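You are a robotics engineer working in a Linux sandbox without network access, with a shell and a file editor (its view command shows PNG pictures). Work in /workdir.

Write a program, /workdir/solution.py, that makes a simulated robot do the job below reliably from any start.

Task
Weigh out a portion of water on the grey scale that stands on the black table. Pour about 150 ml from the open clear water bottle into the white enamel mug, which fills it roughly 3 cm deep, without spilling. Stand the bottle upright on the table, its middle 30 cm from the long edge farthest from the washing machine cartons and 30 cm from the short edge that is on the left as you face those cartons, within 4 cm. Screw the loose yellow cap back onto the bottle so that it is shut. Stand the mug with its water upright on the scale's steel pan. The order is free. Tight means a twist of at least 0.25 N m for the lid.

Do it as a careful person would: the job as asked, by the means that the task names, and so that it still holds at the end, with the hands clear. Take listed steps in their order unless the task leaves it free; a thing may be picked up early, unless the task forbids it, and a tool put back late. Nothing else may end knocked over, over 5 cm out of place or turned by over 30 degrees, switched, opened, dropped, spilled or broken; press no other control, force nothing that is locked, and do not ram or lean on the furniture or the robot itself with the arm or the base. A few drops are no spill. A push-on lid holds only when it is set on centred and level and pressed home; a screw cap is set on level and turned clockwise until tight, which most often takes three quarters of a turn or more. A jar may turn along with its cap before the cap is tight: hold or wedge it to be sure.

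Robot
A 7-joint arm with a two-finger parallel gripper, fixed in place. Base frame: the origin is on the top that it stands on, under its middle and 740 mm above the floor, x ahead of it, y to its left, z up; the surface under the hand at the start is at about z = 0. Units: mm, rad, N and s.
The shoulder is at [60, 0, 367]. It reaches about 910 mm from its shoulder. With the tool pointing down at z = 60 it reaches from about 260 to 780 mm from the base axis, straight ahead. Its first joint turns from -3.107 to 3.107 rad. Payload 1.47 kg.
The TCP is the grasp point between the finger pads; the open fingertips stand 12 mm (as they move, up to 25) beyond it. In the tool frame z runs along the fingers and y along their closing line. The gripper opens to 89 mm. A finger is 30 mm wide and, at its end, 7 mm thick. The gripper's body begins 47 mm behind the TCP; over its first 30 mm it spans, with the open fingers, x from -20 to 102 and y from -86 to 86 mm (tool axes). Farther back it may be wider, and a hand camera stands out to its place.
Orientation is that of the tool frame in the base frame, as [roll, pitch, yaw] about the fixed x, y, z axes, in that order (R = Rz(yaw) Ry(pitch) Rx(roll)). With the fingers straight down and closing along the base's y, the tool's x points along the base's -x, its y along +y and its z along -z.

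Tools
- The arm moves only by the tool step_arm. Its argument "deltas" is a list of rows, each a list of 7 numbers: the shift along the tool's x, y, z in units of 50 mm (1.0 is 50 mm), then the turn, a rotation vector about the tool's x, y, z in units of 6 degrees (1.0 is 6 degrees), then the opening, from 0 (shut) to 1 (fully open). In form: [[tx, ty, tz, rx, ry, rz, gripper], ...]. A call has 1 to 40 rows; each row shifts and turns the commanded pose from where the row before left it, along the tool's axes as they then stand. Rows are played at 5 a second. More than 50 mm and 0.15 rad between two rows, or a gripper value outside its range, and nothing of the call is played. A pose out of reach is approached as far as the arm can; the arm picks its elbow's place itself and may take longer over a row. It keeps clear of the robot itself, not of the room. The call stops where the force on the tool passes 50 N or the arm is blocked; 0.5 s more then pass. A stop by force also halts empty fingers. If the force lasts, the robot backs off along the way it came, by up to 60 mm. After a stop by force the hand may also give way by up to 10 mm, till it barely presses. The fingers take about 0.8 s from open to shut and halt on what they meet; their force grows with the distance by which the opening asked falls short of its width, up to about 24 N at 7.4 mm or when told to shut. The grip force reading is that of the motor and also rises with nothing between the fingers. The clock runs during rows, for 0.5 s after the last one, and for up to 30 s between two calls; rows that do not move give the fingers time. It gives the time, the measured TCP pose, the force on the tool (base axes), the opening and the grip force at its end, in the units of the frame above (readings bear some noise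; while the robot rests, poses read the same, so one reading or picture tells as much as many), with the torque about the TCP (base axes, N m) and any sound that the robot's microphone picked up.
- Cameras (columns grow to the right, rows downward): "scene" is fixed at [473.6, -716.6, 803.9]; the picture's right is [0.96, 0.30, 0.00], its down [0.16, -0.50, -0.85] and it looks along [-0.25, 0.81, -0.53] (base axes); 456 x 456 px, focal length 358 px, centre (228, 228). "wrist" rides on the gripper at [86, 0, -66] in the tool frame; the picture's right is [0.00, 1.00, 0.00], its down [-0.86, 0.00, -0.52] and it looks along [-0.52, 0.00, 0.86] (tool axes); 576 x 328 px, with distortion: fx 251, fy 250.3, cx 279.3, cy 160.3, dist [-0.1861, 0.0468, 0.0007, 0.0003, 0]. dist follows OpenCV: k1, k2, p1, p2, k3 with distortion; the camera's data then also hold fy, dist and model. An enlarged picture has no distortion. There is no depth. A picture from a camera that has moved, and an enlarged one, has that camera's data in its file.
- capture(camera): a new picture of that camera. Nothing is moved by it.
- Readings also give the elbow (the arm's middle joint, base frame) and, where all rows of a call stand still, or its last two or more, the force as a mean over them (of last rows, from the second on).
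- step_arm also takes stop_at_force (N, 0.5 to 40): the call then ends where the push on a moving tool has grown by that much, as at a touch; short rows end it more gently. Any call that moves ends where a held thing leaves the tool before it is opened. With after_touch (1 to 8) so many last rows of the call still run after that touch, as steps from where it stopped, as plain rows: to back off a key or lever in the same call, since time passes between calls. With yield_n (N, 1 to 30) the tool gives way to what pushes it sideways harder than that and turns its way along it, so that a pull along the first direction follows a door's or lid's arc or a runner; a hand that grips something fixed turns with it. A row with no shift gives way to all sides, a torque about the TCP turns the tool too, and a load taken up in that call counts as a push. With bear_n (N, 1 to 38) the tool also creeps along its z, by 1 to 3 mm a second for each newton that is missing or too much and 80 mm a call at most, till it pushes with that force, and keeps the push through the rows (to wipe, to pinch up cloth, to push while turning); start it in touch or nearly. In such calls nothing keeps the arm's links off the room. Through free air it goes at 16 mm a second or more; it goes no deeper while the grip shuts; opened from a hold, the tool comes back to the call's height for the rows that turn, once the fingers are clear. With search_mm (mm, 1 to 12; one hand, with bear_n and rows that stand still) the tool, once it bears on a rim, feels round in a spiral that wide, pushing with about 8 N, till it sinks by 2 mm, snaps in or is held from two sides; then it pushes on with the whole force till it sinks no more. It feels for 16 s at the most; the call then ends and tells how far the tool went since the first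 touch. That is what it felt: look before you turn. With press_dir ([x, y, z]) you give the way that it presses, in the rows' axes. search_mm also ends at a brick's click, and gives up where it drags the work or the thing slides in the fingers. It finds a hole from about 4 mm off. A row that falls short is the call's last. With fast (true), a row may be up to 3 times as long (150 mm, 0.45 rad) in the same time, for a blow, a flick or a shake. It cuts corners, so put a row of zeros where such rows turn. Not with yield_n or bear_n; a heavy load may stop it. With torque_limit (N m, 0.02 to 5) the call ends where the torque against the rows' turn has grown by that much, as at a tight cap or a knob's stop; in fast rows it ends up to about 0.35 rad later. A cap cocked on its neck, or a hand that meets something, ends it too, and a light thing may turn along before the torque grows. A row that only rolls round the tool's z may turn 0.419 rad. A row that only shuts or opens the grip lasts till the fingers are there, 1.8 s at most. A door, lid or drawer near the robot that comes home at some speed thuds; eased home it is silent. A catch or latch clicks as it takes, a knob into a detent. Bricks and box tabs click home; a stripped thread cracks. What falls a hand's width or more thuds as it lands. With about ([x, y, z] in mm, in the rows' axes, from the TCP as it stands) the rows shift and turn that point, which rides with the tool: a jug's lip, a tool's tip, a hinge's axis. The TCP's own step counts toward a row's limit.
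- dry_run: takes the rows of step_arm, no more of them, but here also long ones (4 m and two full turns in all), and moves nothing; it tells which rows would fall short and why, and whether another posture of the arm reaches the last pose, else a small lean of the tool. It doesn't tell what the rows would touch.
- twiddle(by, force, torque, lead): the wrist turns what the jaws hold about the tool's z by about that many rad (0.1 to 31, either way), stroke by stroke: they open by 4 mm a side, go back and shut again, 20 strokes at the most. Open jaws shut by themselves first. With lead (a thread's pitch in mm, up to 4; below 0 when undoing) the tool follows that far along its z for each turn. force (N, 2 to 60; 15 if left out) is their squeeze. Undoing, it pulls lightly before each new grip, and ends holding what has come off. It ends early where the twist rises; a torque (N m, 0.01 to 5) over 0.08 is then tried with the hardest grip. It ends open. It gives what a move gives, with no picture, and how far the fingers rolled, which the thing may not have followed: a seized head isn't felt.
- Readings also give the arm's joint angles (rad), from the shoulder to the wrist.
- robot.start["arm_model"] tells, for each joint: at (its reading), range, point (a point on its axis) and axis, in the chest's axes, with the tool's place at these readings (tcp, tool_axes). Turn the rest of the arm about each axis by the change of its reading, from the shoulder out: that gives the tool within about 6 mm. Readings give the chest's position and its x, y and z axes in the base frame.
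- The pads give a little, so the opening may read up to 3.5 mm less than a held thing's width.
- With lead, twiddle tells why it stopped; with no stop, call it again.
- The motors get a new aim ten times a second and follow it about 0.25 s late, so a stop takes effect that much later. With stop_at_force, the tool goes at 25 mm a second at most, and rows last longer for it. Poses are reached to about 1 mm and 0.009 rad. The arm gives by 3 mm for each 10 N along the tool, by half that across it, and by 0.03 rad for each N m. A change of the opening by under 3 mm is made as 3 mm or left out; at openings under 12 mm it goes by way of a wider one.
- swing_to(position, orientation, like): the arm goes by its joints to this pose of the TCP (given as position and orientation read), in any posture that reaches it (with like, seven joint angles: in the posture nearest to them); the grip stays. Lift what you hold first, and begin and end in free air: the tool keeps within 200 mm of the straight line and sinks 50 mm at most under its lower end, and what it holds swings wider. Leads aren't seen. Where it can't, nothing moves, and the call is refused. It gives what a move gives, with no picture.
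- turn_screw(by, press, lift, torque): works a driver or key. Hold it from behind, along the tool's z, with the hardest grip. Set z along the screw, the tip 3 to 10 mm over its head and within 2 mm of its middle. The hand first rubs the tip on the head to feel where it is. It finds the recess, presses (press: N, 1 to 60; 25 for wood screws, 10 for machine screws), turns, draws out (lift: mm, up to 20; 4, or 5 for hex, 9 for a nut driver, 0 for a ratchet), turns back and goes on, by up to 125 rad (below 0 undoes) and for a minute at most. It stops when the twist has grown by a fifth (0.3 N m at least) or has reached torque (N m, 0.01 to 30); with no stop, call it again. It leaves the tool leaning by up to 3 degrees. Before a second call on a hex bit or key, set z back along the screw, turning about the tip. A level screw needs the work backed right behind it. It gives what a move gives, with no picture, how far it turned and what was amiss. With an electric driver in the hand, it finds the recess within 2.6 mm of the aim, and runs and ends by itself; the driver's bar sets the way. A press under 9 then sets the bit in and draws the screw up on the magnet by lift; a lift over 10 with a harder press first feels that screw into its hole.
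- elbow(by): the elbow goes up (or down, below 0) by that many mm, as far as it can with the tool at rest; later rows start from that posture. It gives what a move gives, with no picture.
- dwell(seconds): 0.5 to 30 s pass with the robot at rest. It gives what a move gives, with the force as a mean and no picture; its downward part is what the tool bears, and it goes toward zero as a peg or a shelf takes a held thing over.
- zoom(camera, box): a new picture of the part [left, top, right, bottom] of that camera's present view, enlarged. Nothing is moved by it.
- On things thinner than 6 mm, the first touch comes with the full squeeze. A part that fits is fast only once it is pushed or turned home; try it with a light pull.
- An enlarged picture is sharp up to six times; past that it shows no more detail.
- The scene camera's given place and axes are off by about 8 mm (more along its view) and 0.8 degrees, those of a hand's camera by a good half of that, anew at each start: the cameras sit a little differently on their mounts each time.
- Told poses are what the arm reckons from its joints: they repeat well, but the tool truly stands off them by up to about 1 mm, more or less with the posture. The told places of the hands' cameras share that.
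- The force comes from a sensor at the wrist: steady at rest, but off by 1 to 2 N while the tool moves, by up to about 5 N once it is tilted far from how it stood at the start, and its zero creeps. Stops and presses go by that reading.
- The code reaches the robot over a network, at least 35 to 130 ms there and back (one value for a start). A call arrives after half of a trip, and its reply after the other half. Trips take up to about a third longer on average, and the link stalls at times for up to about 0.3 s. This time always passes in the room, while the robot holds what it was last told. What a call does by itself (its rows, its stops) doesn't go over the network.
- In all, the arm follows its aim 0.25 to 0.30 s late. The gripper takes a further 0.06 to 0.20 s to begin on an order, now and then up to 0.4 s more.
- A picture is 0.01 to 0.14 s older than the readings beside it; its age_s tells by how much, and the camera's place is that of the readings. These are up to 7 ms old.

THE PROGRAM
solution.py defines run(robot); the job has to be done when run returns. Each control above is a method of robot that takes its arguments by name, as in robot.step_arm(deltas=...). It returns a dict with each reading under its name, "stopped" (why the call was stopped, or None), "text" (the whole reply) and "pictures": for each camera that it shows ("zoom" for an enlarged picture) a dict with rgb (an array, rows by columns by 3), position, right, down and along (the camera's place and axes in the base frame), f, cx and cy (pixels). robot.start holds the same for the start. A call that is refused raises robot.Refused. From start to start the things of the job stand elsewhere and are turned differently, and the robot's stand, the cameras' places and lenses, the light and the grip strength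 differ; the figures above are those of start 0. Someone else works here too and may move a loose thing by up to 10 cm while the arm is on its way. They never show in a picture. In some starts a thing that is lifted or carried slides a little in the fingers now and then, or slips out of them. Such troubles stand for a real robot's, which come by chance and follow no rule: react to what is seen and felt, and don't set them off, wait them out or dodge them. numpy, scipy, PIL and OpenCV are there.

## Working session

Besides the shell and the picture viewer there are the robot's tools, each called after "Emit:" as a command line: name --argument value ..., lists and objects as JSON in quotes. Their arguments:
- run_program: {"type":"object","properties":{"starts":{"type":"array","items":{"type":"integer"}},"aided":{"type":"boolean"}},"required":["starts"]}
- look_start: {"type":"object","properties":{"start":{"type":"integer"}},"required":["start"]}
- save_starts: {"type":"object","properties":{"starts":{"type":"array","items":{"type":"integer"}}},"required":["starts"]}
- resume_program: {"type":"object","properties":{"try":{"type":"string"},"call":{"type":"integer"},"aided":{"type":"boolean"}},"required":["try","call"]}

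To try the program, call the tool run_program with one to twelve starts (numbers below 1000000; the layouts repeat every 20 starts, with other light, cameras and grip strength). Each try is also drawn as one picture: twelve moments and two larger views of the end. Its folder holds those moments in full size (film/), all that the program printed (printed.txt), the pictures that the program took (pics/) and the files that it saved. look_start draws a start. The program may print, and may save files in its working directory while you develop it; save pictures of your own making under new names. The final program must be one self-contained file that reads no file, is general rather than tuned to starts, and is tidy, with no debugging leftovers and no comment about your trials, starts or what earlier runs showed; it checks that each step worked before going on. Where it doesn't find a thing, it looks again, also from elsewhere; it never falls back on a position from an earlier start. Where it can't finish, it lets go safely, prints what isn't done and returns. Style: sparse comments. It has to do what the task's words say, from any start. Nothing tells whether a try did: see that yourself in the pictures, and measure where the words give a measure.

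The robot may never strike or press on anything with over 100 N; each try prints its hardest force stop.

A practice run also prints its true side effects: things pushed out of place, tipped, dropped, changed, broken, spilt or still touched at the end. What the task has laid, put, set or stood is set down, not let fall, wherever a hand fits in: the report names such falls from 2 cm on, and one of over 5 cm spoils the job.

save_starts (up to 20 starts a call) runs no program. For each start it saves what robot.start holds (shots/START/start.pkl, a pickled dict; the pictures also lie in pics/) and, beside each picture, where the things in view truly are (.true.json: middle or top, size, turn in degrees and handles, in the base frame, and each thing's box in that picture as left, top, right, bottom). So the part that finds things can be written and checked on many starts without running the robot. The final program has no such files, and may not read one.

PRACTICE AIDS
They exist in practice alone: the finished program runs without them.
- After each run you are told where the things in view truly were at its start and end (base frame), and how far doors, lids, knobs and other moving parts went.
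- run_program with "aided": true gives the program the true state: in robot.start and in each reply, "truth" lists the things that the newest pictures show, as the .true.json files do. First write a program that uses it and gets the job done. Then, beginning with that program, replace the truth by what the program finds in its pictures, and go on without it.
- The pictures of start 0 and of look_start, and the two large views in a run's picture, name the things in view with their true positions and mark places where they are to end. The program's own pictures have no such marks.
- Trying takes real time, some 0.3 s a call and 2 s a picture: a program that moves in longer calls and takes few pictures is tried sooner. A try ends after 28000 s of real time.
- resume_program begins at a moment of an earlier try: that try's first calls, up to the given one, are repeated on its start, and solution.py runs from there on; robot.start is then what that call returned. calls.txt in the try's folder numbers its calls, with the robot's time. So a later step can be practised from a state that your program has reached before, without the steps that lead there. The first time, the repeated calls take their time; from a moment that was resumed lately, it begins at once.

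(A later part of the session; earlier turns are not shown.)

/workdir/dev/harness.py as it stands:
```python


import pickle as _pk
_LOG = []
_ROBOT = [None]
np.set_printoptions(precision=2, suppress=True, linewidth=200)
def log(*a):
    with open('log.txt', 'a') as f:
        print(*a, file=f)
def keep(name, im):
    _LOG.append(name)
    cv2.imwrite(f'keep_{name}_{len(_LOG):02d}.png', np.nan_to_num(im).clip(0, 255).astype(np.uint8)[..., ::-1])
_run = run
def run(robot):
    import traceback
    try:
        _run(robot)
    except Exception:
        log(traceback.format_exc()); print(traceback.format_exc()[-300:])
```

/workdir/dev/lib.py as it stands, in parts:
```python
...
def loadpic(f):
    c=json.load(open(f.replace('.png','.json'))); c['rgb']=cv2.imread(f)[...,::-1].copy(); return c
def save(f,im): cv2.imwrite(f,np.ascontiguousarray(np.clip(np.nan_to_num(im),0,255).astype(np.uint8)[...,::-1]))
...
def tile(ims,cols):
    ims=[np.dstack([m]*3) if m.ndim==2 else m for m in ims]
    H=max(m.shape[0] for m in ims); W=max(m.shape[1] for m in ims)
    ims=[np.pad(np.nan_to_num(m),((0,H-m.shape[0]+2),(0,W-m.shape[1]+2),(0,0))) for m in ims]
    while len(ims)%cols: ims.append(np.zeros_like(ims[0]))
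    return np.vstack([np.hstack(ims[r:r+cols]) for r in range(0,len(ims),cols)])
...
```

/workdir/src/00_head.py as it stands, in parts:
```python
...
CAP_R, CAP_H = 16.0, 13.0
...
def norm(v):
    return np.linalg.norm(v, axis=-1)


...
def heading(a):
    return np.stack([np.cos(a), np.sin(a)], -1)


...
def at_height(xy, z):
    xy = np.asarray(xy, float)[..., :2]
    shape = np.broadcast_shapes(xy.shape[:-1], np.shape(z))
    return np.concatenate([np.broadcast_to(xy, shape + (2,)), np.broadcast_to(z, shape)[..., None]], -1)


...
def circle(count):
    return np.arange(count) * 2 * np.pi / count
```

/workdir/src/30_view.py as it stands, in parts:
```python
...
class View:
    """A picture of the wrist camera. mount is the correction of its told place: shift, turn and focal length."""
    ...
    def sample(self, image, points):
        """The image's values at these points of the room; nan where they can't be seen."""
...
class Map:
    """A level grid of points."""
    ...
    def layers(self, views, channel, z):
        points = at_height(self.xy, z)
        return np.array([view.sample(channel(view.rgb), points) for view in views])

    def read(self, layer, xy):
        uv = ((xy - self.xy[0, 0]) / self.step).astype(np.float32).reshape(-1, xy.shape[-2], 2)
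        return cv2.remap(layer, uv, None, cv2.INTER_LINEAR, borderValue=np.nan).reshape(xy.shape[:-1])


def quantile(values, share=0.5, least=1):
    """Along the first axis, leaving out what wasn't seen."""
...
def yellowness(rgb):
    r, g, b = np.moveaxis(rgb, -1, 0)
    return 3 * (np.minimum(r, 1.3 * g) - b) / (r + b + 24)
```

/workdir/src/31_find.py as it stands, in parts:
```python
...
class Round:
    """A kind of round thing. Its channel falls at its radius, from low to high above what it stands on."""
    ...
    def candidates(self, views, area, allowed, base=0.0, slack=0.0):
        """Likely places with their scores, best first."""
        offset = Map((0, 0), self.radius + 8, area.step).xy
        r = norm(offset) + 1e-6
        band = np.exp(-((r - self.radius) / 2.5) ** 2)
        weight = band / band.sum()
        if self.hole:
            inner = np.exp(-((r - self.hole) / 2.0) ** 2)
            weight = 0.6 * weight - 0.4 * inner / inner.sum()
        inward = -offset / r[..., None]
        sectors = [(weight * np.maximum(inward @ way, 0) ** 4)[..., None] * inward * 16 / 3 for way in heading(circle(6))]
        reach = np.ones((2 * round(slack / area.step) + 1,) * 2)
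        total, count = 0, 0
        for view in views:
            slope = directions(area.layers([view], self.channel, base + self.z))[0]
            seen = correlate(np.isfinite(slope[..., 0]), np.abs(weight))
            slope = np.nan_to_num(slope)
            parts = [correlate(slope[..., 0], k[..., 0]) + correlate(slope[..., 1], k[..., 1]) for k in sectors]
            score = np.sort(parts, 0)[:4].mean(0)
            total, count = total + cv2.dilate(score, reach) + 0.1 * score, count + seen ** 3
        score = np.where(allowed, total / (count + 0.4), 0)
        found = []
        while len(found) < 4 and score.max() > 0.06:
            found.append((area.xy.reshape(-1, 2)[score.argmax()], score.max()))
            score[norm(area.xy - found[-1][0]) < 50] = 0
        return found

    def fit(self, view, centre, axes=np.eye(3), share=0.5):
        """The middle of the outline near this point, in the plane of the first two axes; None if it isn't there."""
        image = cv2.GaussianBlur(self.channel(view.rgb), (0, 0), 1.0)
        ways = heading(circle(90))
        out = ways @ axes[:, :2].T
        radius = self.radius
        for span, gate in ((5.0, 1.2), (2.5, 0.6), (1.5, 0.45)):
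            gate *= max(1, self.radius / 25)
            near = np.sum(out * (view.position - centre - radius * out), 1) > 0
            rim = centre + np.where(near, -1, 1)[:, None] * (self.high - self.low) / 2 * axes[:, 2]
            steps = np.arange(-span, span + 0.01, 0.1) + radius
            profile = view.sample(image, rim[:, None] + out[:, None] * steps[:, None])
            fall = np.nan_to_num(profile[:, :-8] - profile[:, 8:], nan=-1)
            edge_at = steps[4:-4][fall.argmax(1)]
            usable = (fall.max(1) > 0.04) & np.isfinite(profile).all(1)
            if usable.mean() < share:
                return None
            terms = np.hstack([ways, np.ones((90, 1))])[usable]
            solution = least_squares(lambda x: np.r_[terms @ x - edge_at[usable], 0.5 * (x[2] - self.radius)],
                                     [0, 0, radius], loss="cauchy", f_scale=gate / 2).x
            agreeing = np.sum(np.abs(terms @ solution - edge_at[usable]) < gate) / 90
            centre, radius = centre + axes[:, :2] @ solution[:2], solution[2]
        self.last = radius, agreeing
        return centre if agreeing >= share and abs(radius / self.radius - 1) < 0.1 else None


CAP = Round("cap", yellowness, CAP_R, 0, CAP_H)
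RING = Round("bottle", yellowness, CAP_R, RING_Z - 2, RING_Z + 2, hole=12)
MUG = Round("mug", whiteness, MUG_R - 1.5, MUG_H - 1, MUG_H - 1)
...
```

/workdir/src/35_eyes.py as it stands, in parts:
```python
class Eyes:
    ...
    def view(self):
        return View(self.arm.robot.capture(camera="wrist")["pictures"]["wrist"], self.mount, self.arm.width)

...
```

View /workdir/dev/v.png

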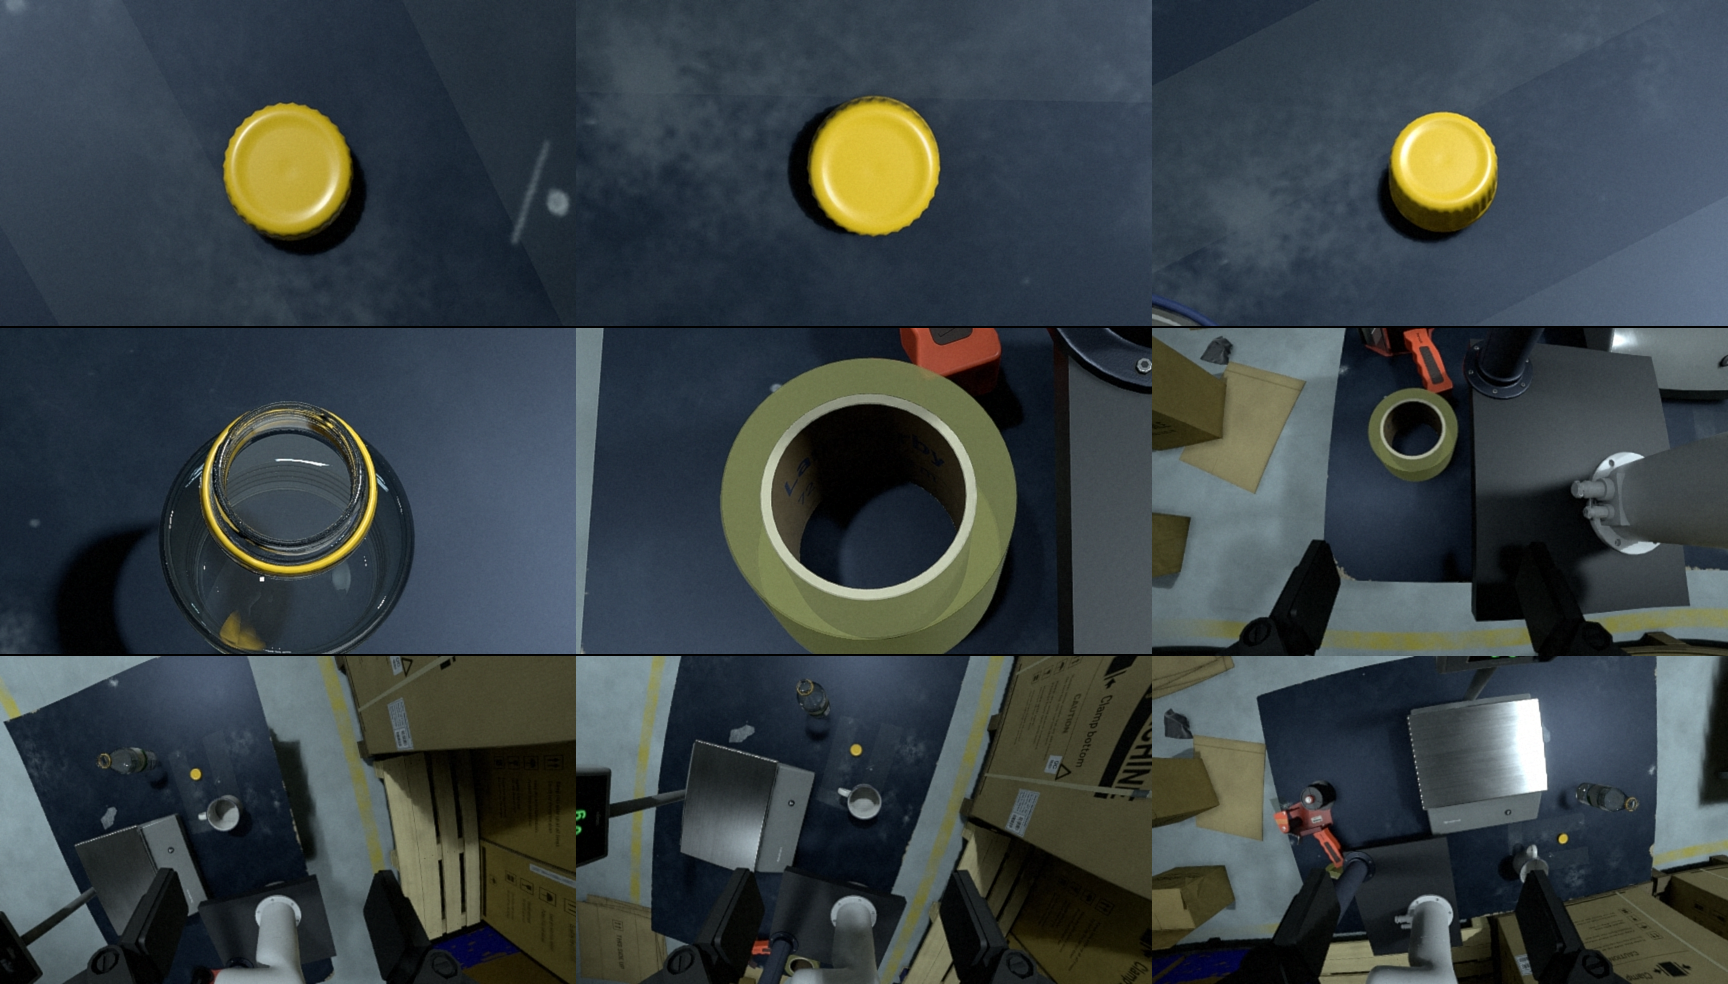

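```bash
cd /workdir && python - <<'EOF'
s=open('src/31_find.py').read()
old=s[s.index("        while len(found) < 4 and"):s.index("        return found\n\n    def fit")]
new='''        while len(found) < 4 and score.max() > 0.06:
            xy = area.xy.reshape(-1, 2)[score.argmax()]
            around = at_height(xy + (self.radius + 8) * heading(circle(24)), base + self.z)
            if not quantile(np.ravel([view.sample(yellowness(view.rgb), around) for view in views])) > 0.35:
                found.append((xy, score.max()))
            score[norm(area.xy - xy) < 45] = 0
'''
s=s.replace(old,new)
s=s.replace('CAP = Round("cap", yellowness, CAP_R, 0, CAP_H)','CAP = Round("cap", yellowness, CAP_R - 0.7, 0, CAP_H - 1)').replace('RING = Round("bottle", yellowness, CAP_R,','RING = Round("bottle", yellowness, CAP_R - 0.5,')
s=s.replace("            gate *= max(1, self.radius / 25)\n","            span, gate = span + pixel, gate * max(1, self.radius / 25) + 0.2 * pixel\n")
s=s.replace("        radius = self.radius\n        for span","        radius, pixel = self.radius, norm(view.position - centre) / view.focal[0]\n        for span")
s=s.replace("abs(radius / self.radius - 1) < 0.1 else","abs(radius - self.radius) < 0.08 * self.radius + 0.5 * pixel else")
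open('src/31_find.py','w').write(s)
EOF
cat >> dev/lib.py <<'EOF'
def run_views(d,mount,kind='wrist'): return [View(loadpic(f),mount) for f in sorted(glob.glob(f'/workdir/runs/{d}/pics/*_{kind}.png'))]
EOF
cat > dev/t12.py <<'EOF'
exec(open('/workdir/dev/lib.py').read())
m=np.r_[0.57,0.63,-0.64,np.radians([0.21,0.02,0.01]),0]
V=run_views('023_start0',m)
for v in V[1:14]:
    CAP.last=None; print(CAP.fit(v,np.array([489.5,119,6]),share=0.6),CAP.last,end=' | ')
ims=[]
for z in (90,100,110):
    M=Map((0,30),240,0.9); im=quantile(M.layers([V[k] for k in (2,4,6,8,10,12,-1)],lambda x:x,z))
    im=(255*(np.nan_to_num(im)/255)**.5)
    for x in range(-200,201,50):
        for y in range(-200,251,50):
            u=np.round((np.array([x,y])-M.xy[0,0])/M.step).astype(int); cv2.circle(im,tuple(map(int,u)),2 if x or y else 4,(255,0,0),-1)
    ims.append(im[::-1])
save('dev/v.png',tile(ims,3))
EOF
python dev/t12.py | sed 's/np.float64//g'
```

```text
None None | None None | None None | [494.93 112.74   6.  ] ((16.583892021493252), (0.7)) | None None | [495.34 116.9    6.  ] ((17.03754479657284), (0.6444444444444445)) | [496.73 120.82   6.  ] ((17.414163487416044), (0.7222222222222222)) | [492.52 119.75   6.  ] ((17.380230982697285), (0.8444444444444444)) | [492.36 123.66   6.  ] ((17.596879015584495), (0.7666666666666667)) | [490.49 121.05   6.  ] ((17.179174739217718), (0.7777777777777778)) | None None | [487.16 120.08   6.  ] ((16.412716532559163), (0.7444444444444445)) | None None | 
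```

View /workdir/dev/v.png

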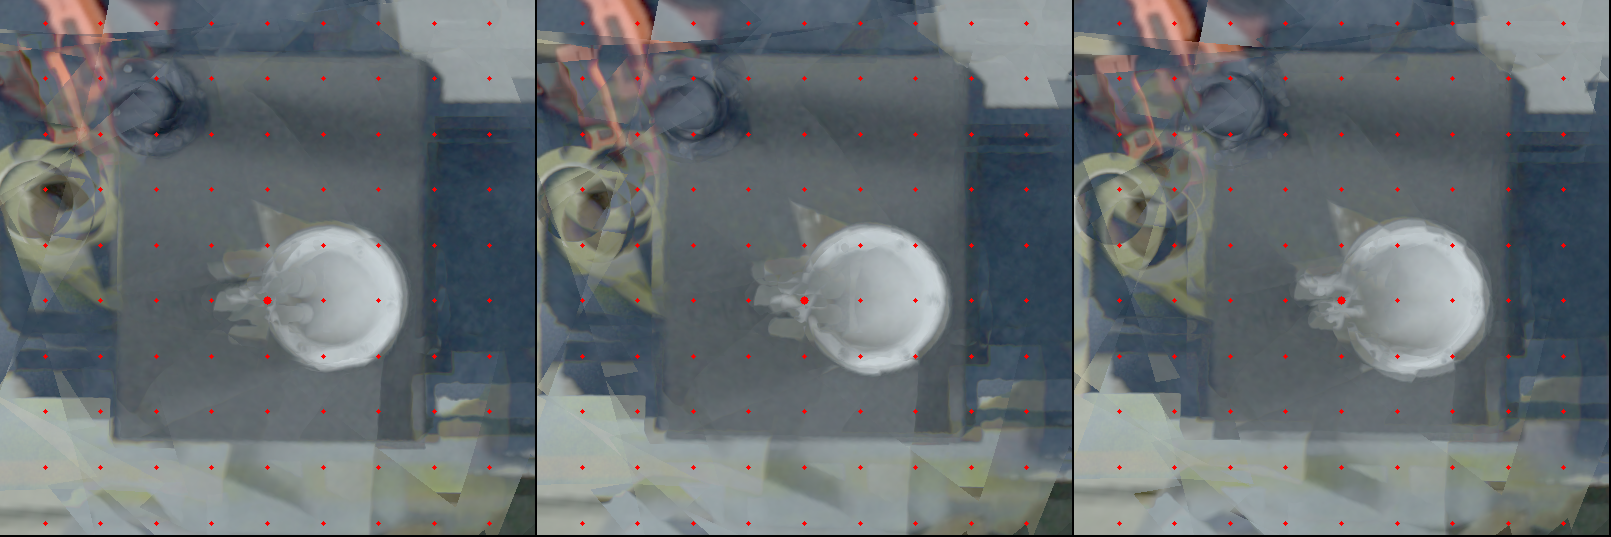

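```bash
cd /workdir && ls . src dev && wc -l src/*.py && cat build.sh && cat src/00_head.py src/10_kin.py src/20_arm.py
```

```text
.:
build.sh
dev
pics
runs
shots
solution.py
src
start0

dev:
am.py
base0.py
common.py
e1.py
e2.py
e3.py
e4.py
e5.py
e6.py
e7.py
h.py
harness.py
kin0.py
lib.py
m_scene_0.png
m_scene_12.png
m_wrist_0.png
m_wrist_12.png
mk.py
mont.py
sc0.py
survey.py
sv.py
t1.py
t10.py
t11.py
t12.py
t2.py
t3.py
t4.py
t5.py
t6.py
t7.py
t8.py
t9.py
tb
truth.py
v.png
v2.png

src:
00_head.py
10_kin.py
20_arm.py
30_view.py
31_find.py
35_eyes.py
40_plan.py
50_job.py
   89 src/00_head.py
  219 src/10_kin.py
  112 src/20_arm.py
   95 src/30_view.py
  199 src/31_find.py
   84 src/35_eyes.py
  337 src/40_plan.py
  356 src/50_job.py
 1491 total
#!/bin/bash
# build.sh dev [extra files] | final
cd /workdir
if [ "$1" = final ]; then cat src/*.py | grep -v '#dev$' > solution.py
else shift; cat src/*.py "$@" dev/harness.py > solution.py; fi
python -m py_compile solution.py && rm -rf __pycache__ && wc -l solution.py
"""Weigh out 150 ml of water into the mug on the scale, cap the bottle and stand it at its place."""
import itertools

import cv2
import numpy as np
from scipy.optimize import least_squares
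from scipy.spatial.transform import Rotation

# Sizes of the things, in mm.
TABLE = np.array([1200.0, 800.0])
GOAL_INSET = 300.0
PAN = np.array([300.0, 230.0])
PAN_Z = 105.0
DISPLAY_Y, DISPLAY_Z = 120.0, 370.0
MUG_R, MUG_H = 43.0, 80.0
BOTTLE_R, BOTTLE_H = 32.0, 213.0
RING_Z = 200.0
CAP_R, CAP_H = 16.0, 13.0
PORTION = 150.0
FULL_OPEN = 88.8
SHOULDER = np.array([60.0, 0.0])
UP = np.array([0.0, 0.0, 1.0])


class Failed(Exception):
    """A step could not be done."""


class Stopped(Failed):
    """A move ended early or could not begin."""


def unit(v):
    v = np.asarray(v, float)
    return v / np.linalg.norm(v, axis=-1, keepdims=True)


def norm(v):
    return np.linalg.norm(v, axis=-1)


def wrap(a):
    return (a + np.pi) % (2 * np.pi) - np.pi


def rot(v):
    v = np.asarray(v, float)
    return Rotation.from_rotvec(v.reshape(-1, 3)).as_matrix().reshape(v.shape[:-1] + (3, 3))


def rotvec(R):
    return Rotation.from_matrix(R.reshape(-1, 3, 3)).as_rotvec().reshape(R.shape[:-1])


def rot_z(a):
    return rot(np.asarray(a, float)[..., None] * UP)


def turn(R, v):
    return (R @ np.asarray(v, float)[..., None])[..., 0]


def heading(a):
    return np.stack([np.cos(a), np.sin(a)], -1)


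def azimuth(p):
    return np.arctan2(p[..., 1] - SHOULDER[1], p[..., 0] - SHOULDER[0])


def at_height(xy, z):
    xy = np.asarray(xy, float)[..., :2]
    shape = np.broadcast_shapes(xy.shape[:-1], np.shape(z))
    return np.concatenate([np.broadcast_to(xy, shape + (2,)), np.broadcast_to(z, shape)[..., None]], -1)


def hand(yaw, lean=0.0):
    """Tool axes: fingers down and camera toward yaw, then the fingers leaned toward the camera's side."""
    return rot_z(yaw) @ rot(np.asarray(lean, float)[..., None] * [0, -1, 0]) @ np.diag([1.0, -1.0, -1.0])


def grid(*axes):
    return [a.ravel() for a in np.meshgrid(*axes, indexing="ij")]


def circle(count):
    return np.arange(count) * 2 * np.pi / count


# ---------------------------------------------------------------- kinematics and clearance

# Spheres (link, x, y, z, radius) that cover the arm with all joints at zero.
LINK_SPHERES = np.array([
    (2, 60, 50, 367, 50), (2, 60, 95, 365, 50), (2, 60, 95, 420, 48), (2, 60, 90, 470, 48), (2, 60, 45, 480, 48),
    (2, 60, 0, 490, 48), (2, 60, 0, 540, 46), (3, 75, 10, 595, 50), (3, 112, 0, 660, 50), (3, 108, 45, 650, 50),
    (4, 112, -45, 660, 48), (4, 112, -85, 660, 46), (4, 75, -80, 715, 42), (4, 40, -50, 770, 46),
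    (4, 35, 0, 735, 48), (4, 35, 0, 785, 48), (4, 35, 0, 830, 46), (5, 35, 0, 872, 46), (5, 35, -35, 910, 36),
    (5, 35, -65, 950, 32), (5, 35, -62, 1002, 42), (6, 35, -25, 1002, 42), (6, 35, 15, 1002, 44),
    (6, -5, 5, 1002, 44), (6, -41, 0, 985, 47), (6, -41, 0, 1035, 42), (7, -41, 0, 1085, 41)], float)
# Spheres (x, y, z, radius) of the gripper's body and its camera, in tool axes.
HAND_SPHERES = np.array([
    (0, 0, -125, 40), (0, 22, -92, 32), (0, -22, -92, 32), (0, 24, -64, 24), (0, -24, -64, 24),
    (-42, 0, -105, 22), (0, 50, -160, 14), (0, -50, -160, 14), (50, 0, -100, 13), (70, 0, -85, 13),
    (90, 0, -68, 20)], float)
NOTHING = np.zeros((0, 4))


def prism(xy, z0, z1, half=(0, 0), radius=0.0, yaw=0.0):
    """An upright box with rounded corners; with no half sizes, a cylinder."""
    return np.array([xy[0], xy[1], z0, z1, half[0], half[1], radius, yaw], float)


OWN_STAND = [prism((-2, 38), 0, 100, (140, 176)), prism((-105, 170), 0, 900, radius=36),
             prism(SHOULDER, 0, 420, radius=56)]


def distance(points, shapes):
    """Distance from each point to the nearest of the prisms."""
    best = np.full(points.shape[:-1], 1e4, points.dtype)
    for x, y, z0, z1, hx, hy, radius, yaw in np.reshape(shapes, (-1, 8)).tolist():
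        dx, dy = points[..., 0] - x, points[..., 1] - y
        if hx or hy:
            c, s = float(np.cos(yaw)), float(np.sin(yaw))
            a, b = np.abs(c * dx + s * dy) - hx, np.abs(c * dy - s * dx) - hy
            side = np.hypot(np.maximum(a, 0), np.maximum(b, 0)) + np.minimum(np.maximum(a, b), 0) - radius
        else:
            side = np.hypot(dx, dy) - radius
        top = np.maximum(z0 - points[..., 2], points[..., 2] - z1)
        gap = np.hypot(np.maximum(side, 0), np.maximum(top, 0)) + np.minimum(np.maximum(side, top), 0)
        best = np.minimum(best, gap)
    return best


class Space:
    """What a move has to keep clear of, and what the hand looks like meanwhile."""

    def __init__(self, shapes, width=FULL_OPEN, load=NOTHING):
        self.shapes = shapes
        y = width / 2
        fingers = [(0, side * (y + out), z, 17) for side in (1, -1) for out, z in ((25, -55), (15, -25), (4, 6))]
        self.tool = np.vstack([HAND_SPHERES, fingers, load])


class Kinematics:
    def __init__(self, model, chest):
        self.lo, self.hi = np.array(model["range"]).T
        self._set(np.array(model["point"]) + chest, unit(model["axis"]), np.array(model["tcp"]) + chest,
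                  Rotation.from_matrix(np.array(model["tool_axes"]).T).as_matrix())
        p, R, points, axes, _ = self.forward(-np.array([model["at"]]))
        self._set(points[0], axes[0], p[0], R[0])
        self.link = LINK_SPHERES[:, 0].astype(int) - 1
        self.random = np.random.default_rng(1)

    def _set(self, points, axes, tcp, tool):
        self.points, self.axes, self.tcp, self.tool = points, axes, tcp, tool
        self.skew = np.array([np.cross(np.eye(3), a) for a in axes])

    def forward(self, q):
        R, t = np.eye(3), np.zeros((len(q), 3))
        points, axes, links = [], [], []
        for i, K in enumerate(self.skew):
            points.append(R @ self.points[i] + t)
            R = R @ (np.eye(3) + np.sin(q[:, i, None, None]) * K + (1 - np.cos(q[:, i, None, None])) * (K @ K))
            t = points[-1] - R @ self.points[i]
            axes.append(R @ self.axes[i])
            links.append((R, t))
        return R @ self.tcp + t, R @ self.tool, np.stack(points, 1), np.stack(axes, 1), links

    def jacobian(self, q):
        p, R, points, axes, _ = self.forward(q)
        return p, R, np.concatenate([np.cross(axes, p[:, None] - points), axes], 2).transpose(0, 2, 1)

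    def solve(self, q, p, R, rounds, rest=None):
        """Least-motion inverse kinematics, as the arm itself moves; gives the joints and the miss in mm."""
        scale = np.array([1 / 300] * 3 + [1] * 3)
        for k in range(rounds + 1):
            p0, R0, J = self.jacobian(q)
            E = R @ R0.transpose(0, 2, 1)
            twist = np.stack([E[:, 2, 1] - E[:, 1, 2], E[:, 0, 2] - E[:, 2, 0], E[:, 1, 0] - E[:, 0, 1]], 1) / 2
            angle = np.arctan2(norm(twist), (np.trace(E, axis1=1, axis2=2) - 1) / 2)
            error = np.hstack([p - p0, twist * (angle / (norm(twist) + 1e-9))[:, None]]) * scale
            if k == rounds:
                return q, 300 * norm(error)
            J = J * scale[:, None]
            pull = 0.25 * (rest - q) if rest is not None and k < rounds - 7 else np.zeros_like(q)
            Jt = J.transpose(0, 2, 1)
            step = pull + (Jt @ np.linalg.solve(J @ Jt + 1e-4 * np.eye(6), (error - turn(J, pull))[..., None]))[..., 0]
            q = np.clip(q + step / np.maximum(1, np.abs(step).max(1, keepdims=True) / 0.5), self.lo, self.hi)

    def postures(self, p, R, tries):
        """Different postures for each pose, and the number of the pose that each belongs to."""
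        index = np.repeat(np.arange(len(p)), tries)
        swivel = self.random.uniform(-0.9, 0.9, len(index))
        rest = np.tile([0, 0.4, 0, 1.8, 0, 0.8, 0], (len(index), 1))
        rest[:, 0], rest[:, 2] = azimuth((p - 220 * R[..., 2])[index]) + swivel, -0.8 * swivel
        seed = rest + self.random.uniform(-1, 1, rest.shape) * [0, 0, 0, 0, 2.7, 1.2, 2.4]
        rest[:, 4:] = 0.5 * (seed[:, 4:] + rest[:, 4:])
        q, miss = self.solve(seed, p[index], R[index], 22, rest)
        good = (miss < 0.5) & (self.slack(q) > 0.05)
        return q[good], index[good]

    def slack(self, q):
        return np.minimum(q - self.lo, self.hi - q).min(-1)

    def clearance(self, q, space):
        p, R, _, _, links = self.forward(q)
        parts = [LINK_SPHERES[self.link == i, 1:4] @ A.transpose(0, 2, 1) + t[:, None] for i, (A, t) in enumerate(links)]
        centre = np.concatenate(parts + [space.tool[:, :3] @ R.transpose(0, 2, 1) + p[:, None]], 1).astype(np.float32)
        radius = np.r_[LINK_SPHERES[:, 4], space.tool[:, 3]].astype(np.float32)
        link = np.r_[self.link, np.full(len(space.tool), 7)]
        body = slice(0, len(LINK_SPHERES) + len(HAND_SPHERES))
        gaps = [centre[:, body, 2] - radius[body], distance(centre, space.shapes) - radius,
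                distance(centre[:, link >= 3], OWN_STAND) - radius[link >= 3],
                distance(centre[:, link < 3], OWN_STAND[:2]) - radius[link < 3]]
        for a, b in ((link <= 2, link >= 4), ((link == 3) | (link == 4), link == 7)):
            A, B = centre[:, a], centre[:, b]
            square = (A * A).sum(2)[:, :, None] + (B * B).sum(2)[:, None] - 2 * A @ B.transpose(0, 2, 1)
            gaps.append((np.sqrt(np.maximum(square, 0)) - radius[a, None] - radius[b]).min(2) + 5)
        return np.min([g.min(1) for g in gaps], 0)

    def follow(self, q, path, space, margin=None):
        """Follows paths (points, axes) from these postures. Gives the last postures and, for each path, its
        margin: the least clearance in mm, in which nearness to a joint's end counts too. Below 0 it fails."""
        q = q.copy()
        margin = np.full(len(q), 40.0) if margin is None else margin.copy()
        points, axes = path
        for k in range(points.shape[1]):
            live = np.flatnonzero(margin > 0)
            if not len(live):
                break
            new, miss = self.solve(q[live], points[live, k], axes[live, k], 2)
            leap = np.abs(new - q[live]).max(1)
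            room = np.min([self.clearance(new, space) - 4, 150 * (self.slack(new) - 0.04), 150 * (0.4 - leap)], 0)
            margin[live] = np.where(miss < 1, np.minimum(margin[live], room), -1)
            q[live] = new
        return q, margin

    def route(self, start, goal, space):
        """Postures that lead from start to goal, joint by joint in straight lines, or None."""
        ends = self.clearance(np.array([start, goal]), space)

        def free(a, b):
            t = np.linspace(0, 1, int(np.abs(a - b).max() / 0.06) + 2)[:, None]
            q = a + (b - a) * t
            need = np.minimum.reduce([ends[0] - 2 + 40 * np.abs(q - start).max(1),
                                      ends[1] - 2 + 40 * np.abs(q - goal).max(1), np.full(len(q), 25)])
            return bool(np.all(self.clearance(q, space) >= need))

        if free(start, goal):
            return [goal]
        trees = [[(start, None)], [(goal, None)]]
        low, high = np.minimum(start, goal) - 0.8, np.maximum(start, goal) + 0.8
        low[[1, 3]] = np.minimum(low[[1, 3]], [-0.8, 0.9])
        for k in range(1500):
            aim = np.clip(self.random.uniform(low, high), self.lo + 0.1, self.hi - 0.1)
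            reached = []
            for tree in (trees[k % 2], trees[1 - k % 2]):
                near = tree[int(np.argmin([norm(node[0] - aim) for node in tree]))]
                if not reached:
                    aim = near[0] + (aim - near[0]) * min(1, 0.7 / norm(aim - near[0]))
                if not free(near[0], aim):
                    break
                tree.append((aim, near))
                reached.append(tree[-1])
            if len(reached) == 2:
                chains = [[], []]
                for chain, node in zip(chains, reached[::1 - 2 * (k % 2)]):
                    while node:
                        chain.append(node[0])
                        node = node[1]
                todo, way = chains[0][::-1] + chains[1][1:], [start]
                while len(todo) > 1:
                    far = next((j for j in range(len(todo) - 1, 1, -1) if free(todo[0], todo[j])), 1)
                    todo = todo[far:]
                    way.append(todo[0])
                return way[1:]
        return None


def line(p0, p1, R, count):
    t = np.arange(1, count + 1)[:, None] / count
    points = p0[:, None] + (p1 - p0)[:, None] * t
    return points, np.broadcast_to(R[:, None], points.shape + (3,))


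def arc(p0, p1, R, spin, count, rise=0.0, bulge=0.0):
    """A path round the shoulder from p0 to p1, on which the tool spins about the vertical by spin."""
    t = np.arange(1, count + 1) / count
    hump = np.sin(np.pi * t)
    r0, r1 = norm(p0[:, :2] - SHOULDER)[:, None], norm(p1[:, :2] - SHOULDER)[:, None]
    a0, a1 = azimuth(p0)[:, None], azimuth(p1)[:, None]
    xy = SHOULDER + (r0 + (r1 - r0) * t + bulge * hump)[..., None] * heading(a0 + (a1 - a0) * t)
    z = p0[:, 2:] + (p1 - p0)[:, 2:] * t + rise * np.tanh(3 * hump)
    return at_height(xy, z), rot_z(spin[:, None] * t) @ R[:, None]


def spin_on_the_spot(p, R, spin, count):
    return arc(p, p, R, np.broadcast_to(spin, len(p)), count)


def join(*paths):
    return tuple(np.concatenate(part, 1) for part in zip(*paths))


def pick(path, index):
    return path[0][index], path[1][index]


# ---------------------------------------------------------------- the arm

class Arm:
    """Moves the arm. aim is the commanded pose, of which every row is a change; p and R are the measured one."""

    def __init__(self, robot):
        self.robot = robot
        self.kin = Kinematics(robot.start["arm_model"], np.array(robot.start["chest position"]))
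        self.note(robot.start)
        self.aim = self.p, self.R
        self.opening = 1.0

    def note(self, reply):
        self.p = np.array(reply["position"], float)
        self.R = Rotation.from_euler("xyz", reply["orientation"]).as_matrix()
        self.q = np.array(reply["joint angles"], float)
        self.width = reply["gripper_width"]
        self.force = np.array(reply.get("mean force") or reply["contact_force"], float)
        self.torque = np.array(reply["wrist_torque"], float)
        self.clock = reply["clock"]
        return reply

    def rest(self, seconds=0.5):
        self.note(self.robot.dwell(seconds=seconds))
        return self.force

    def sync(self):
        self.rest()
        self.aim = self.p, self.R

    def rows(self, poses):
        p, R = self.aim
        rows = []
        for p1, R1 in poses:
            rows.append(np.r_[R.T @ (p1 - p) / 50, np.degrees(rotvec(R.T @ R1)) / 6, self.opening].tolist())
            p, R = p1, R1
        return rows

    def play(self, poses, **options):
        """One row for each pose. Gives the reason for a stop, or None."""
        for first in range(0, len(poses), 40):
            part = poses[first:first + 40]
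            stopped = self.note(self.robot.step_arm(deltas=self.rows(part), **options))["stopped"]
            if stopped:
                self.sync()
                return stopped
            self.aim = part[-1]
        return None

    def timed(self, path, speed, rate):
        """Poses along a path, five a second, easing in and out."""
        points = np.vstack([self.aim[0], np.reshape(path[0], (-1, 3))])
        axes = np.concatenate([[self.aim[1]], np.reshape(path[1], (-1, 3, 3))])
        turns = rotvec(axes[:-1].transpose(0, 2, 1) @ axes[1:])
        time = np.r_[0, np.cumsum(np.maximum(norm(np.diff(points, axis=0)) / speed, norm(turns) / rate) * 5 + 1e-6)]
        count = int(time[-1]) + (3 if time[-1] > 1 else 1)
        pace = np.minimum(np.minimum(np.arange(1, count + 1), np.arange(count, 0, -1)) / 2, 1)
        poses = []
        for s in np.interp(np.cumsum(pace) / pace.sum() * time[-1], time, np.arange(len(time))):
            i = min(int(s), len(turns) - 1)
            poses.append((points[i] + (points[i + 1] - points[i]) * (s - i), axes[i] @ rot(turns[i] * (s - i))))
        return poses

    def travel(self, path, speed=140.0, rate=0.55):
        stopped = self.play(self.timed(path, speed, rate))
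        if stopped:
            raise Stopped(stopped)

    def move(self, p, R=None, speed=140.0, rate=0.55):
        self.travel((p, self.aim[1] if R is None else R), speed, rate)

    def move_exactly(self, p, R, speed=100.0):
        self.move(p, R, speed)
        for _ in range(3):
            self.sync()
            if norm(self.p - p) < 0.5 and norm(rotvec(self.R.T @ R)) < 0.005:
                break
            self.move(p, R)

    def touch(self, depth, force, step=1.2):
        """Goes down until the force has grown by that much; tells whether it has."""
        p, R = self.aim
        count = int(np.ceil(depth / step))
        return bool(self.play([(p - UP * depth * (k + 1) / count, R) for k in range(count)], stop_at_force=force))

    def grip(self, width):
        self.opening = float(np.clip(width / FULL_OPEN, 0, 1))
        self.play([self.aim])

    def swing(self, goal, space):
        way = self.kin.route(self.q, goal, space)
        if way is None:
            raise Stopped("no clear way for the arm")
        start = self.q
        for end in way:
            hops = int(np.abs(end - start).max() / 0.9) + 1
            for q in np.linspace(start, end, hops + 1)[1:]:
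                p, R = self.kin.forward(q[None])[:2]
                try:
                    reply = self.note(self.robot.swing_to(
                        position=p[0].tolist(), orientation=Rotation.from_matrix(R[0]).as_euler("xyz").tolist(),
                        like=q.tolist()))
                except self.robot.Refused as refusal:
                    self.sync()
                    raise Stopped(str(refusal))
                if reply["stopped"]:
                    self.sync()
                    raise Stopped(reply["stopped"])
            start = end
        self.sync()
```

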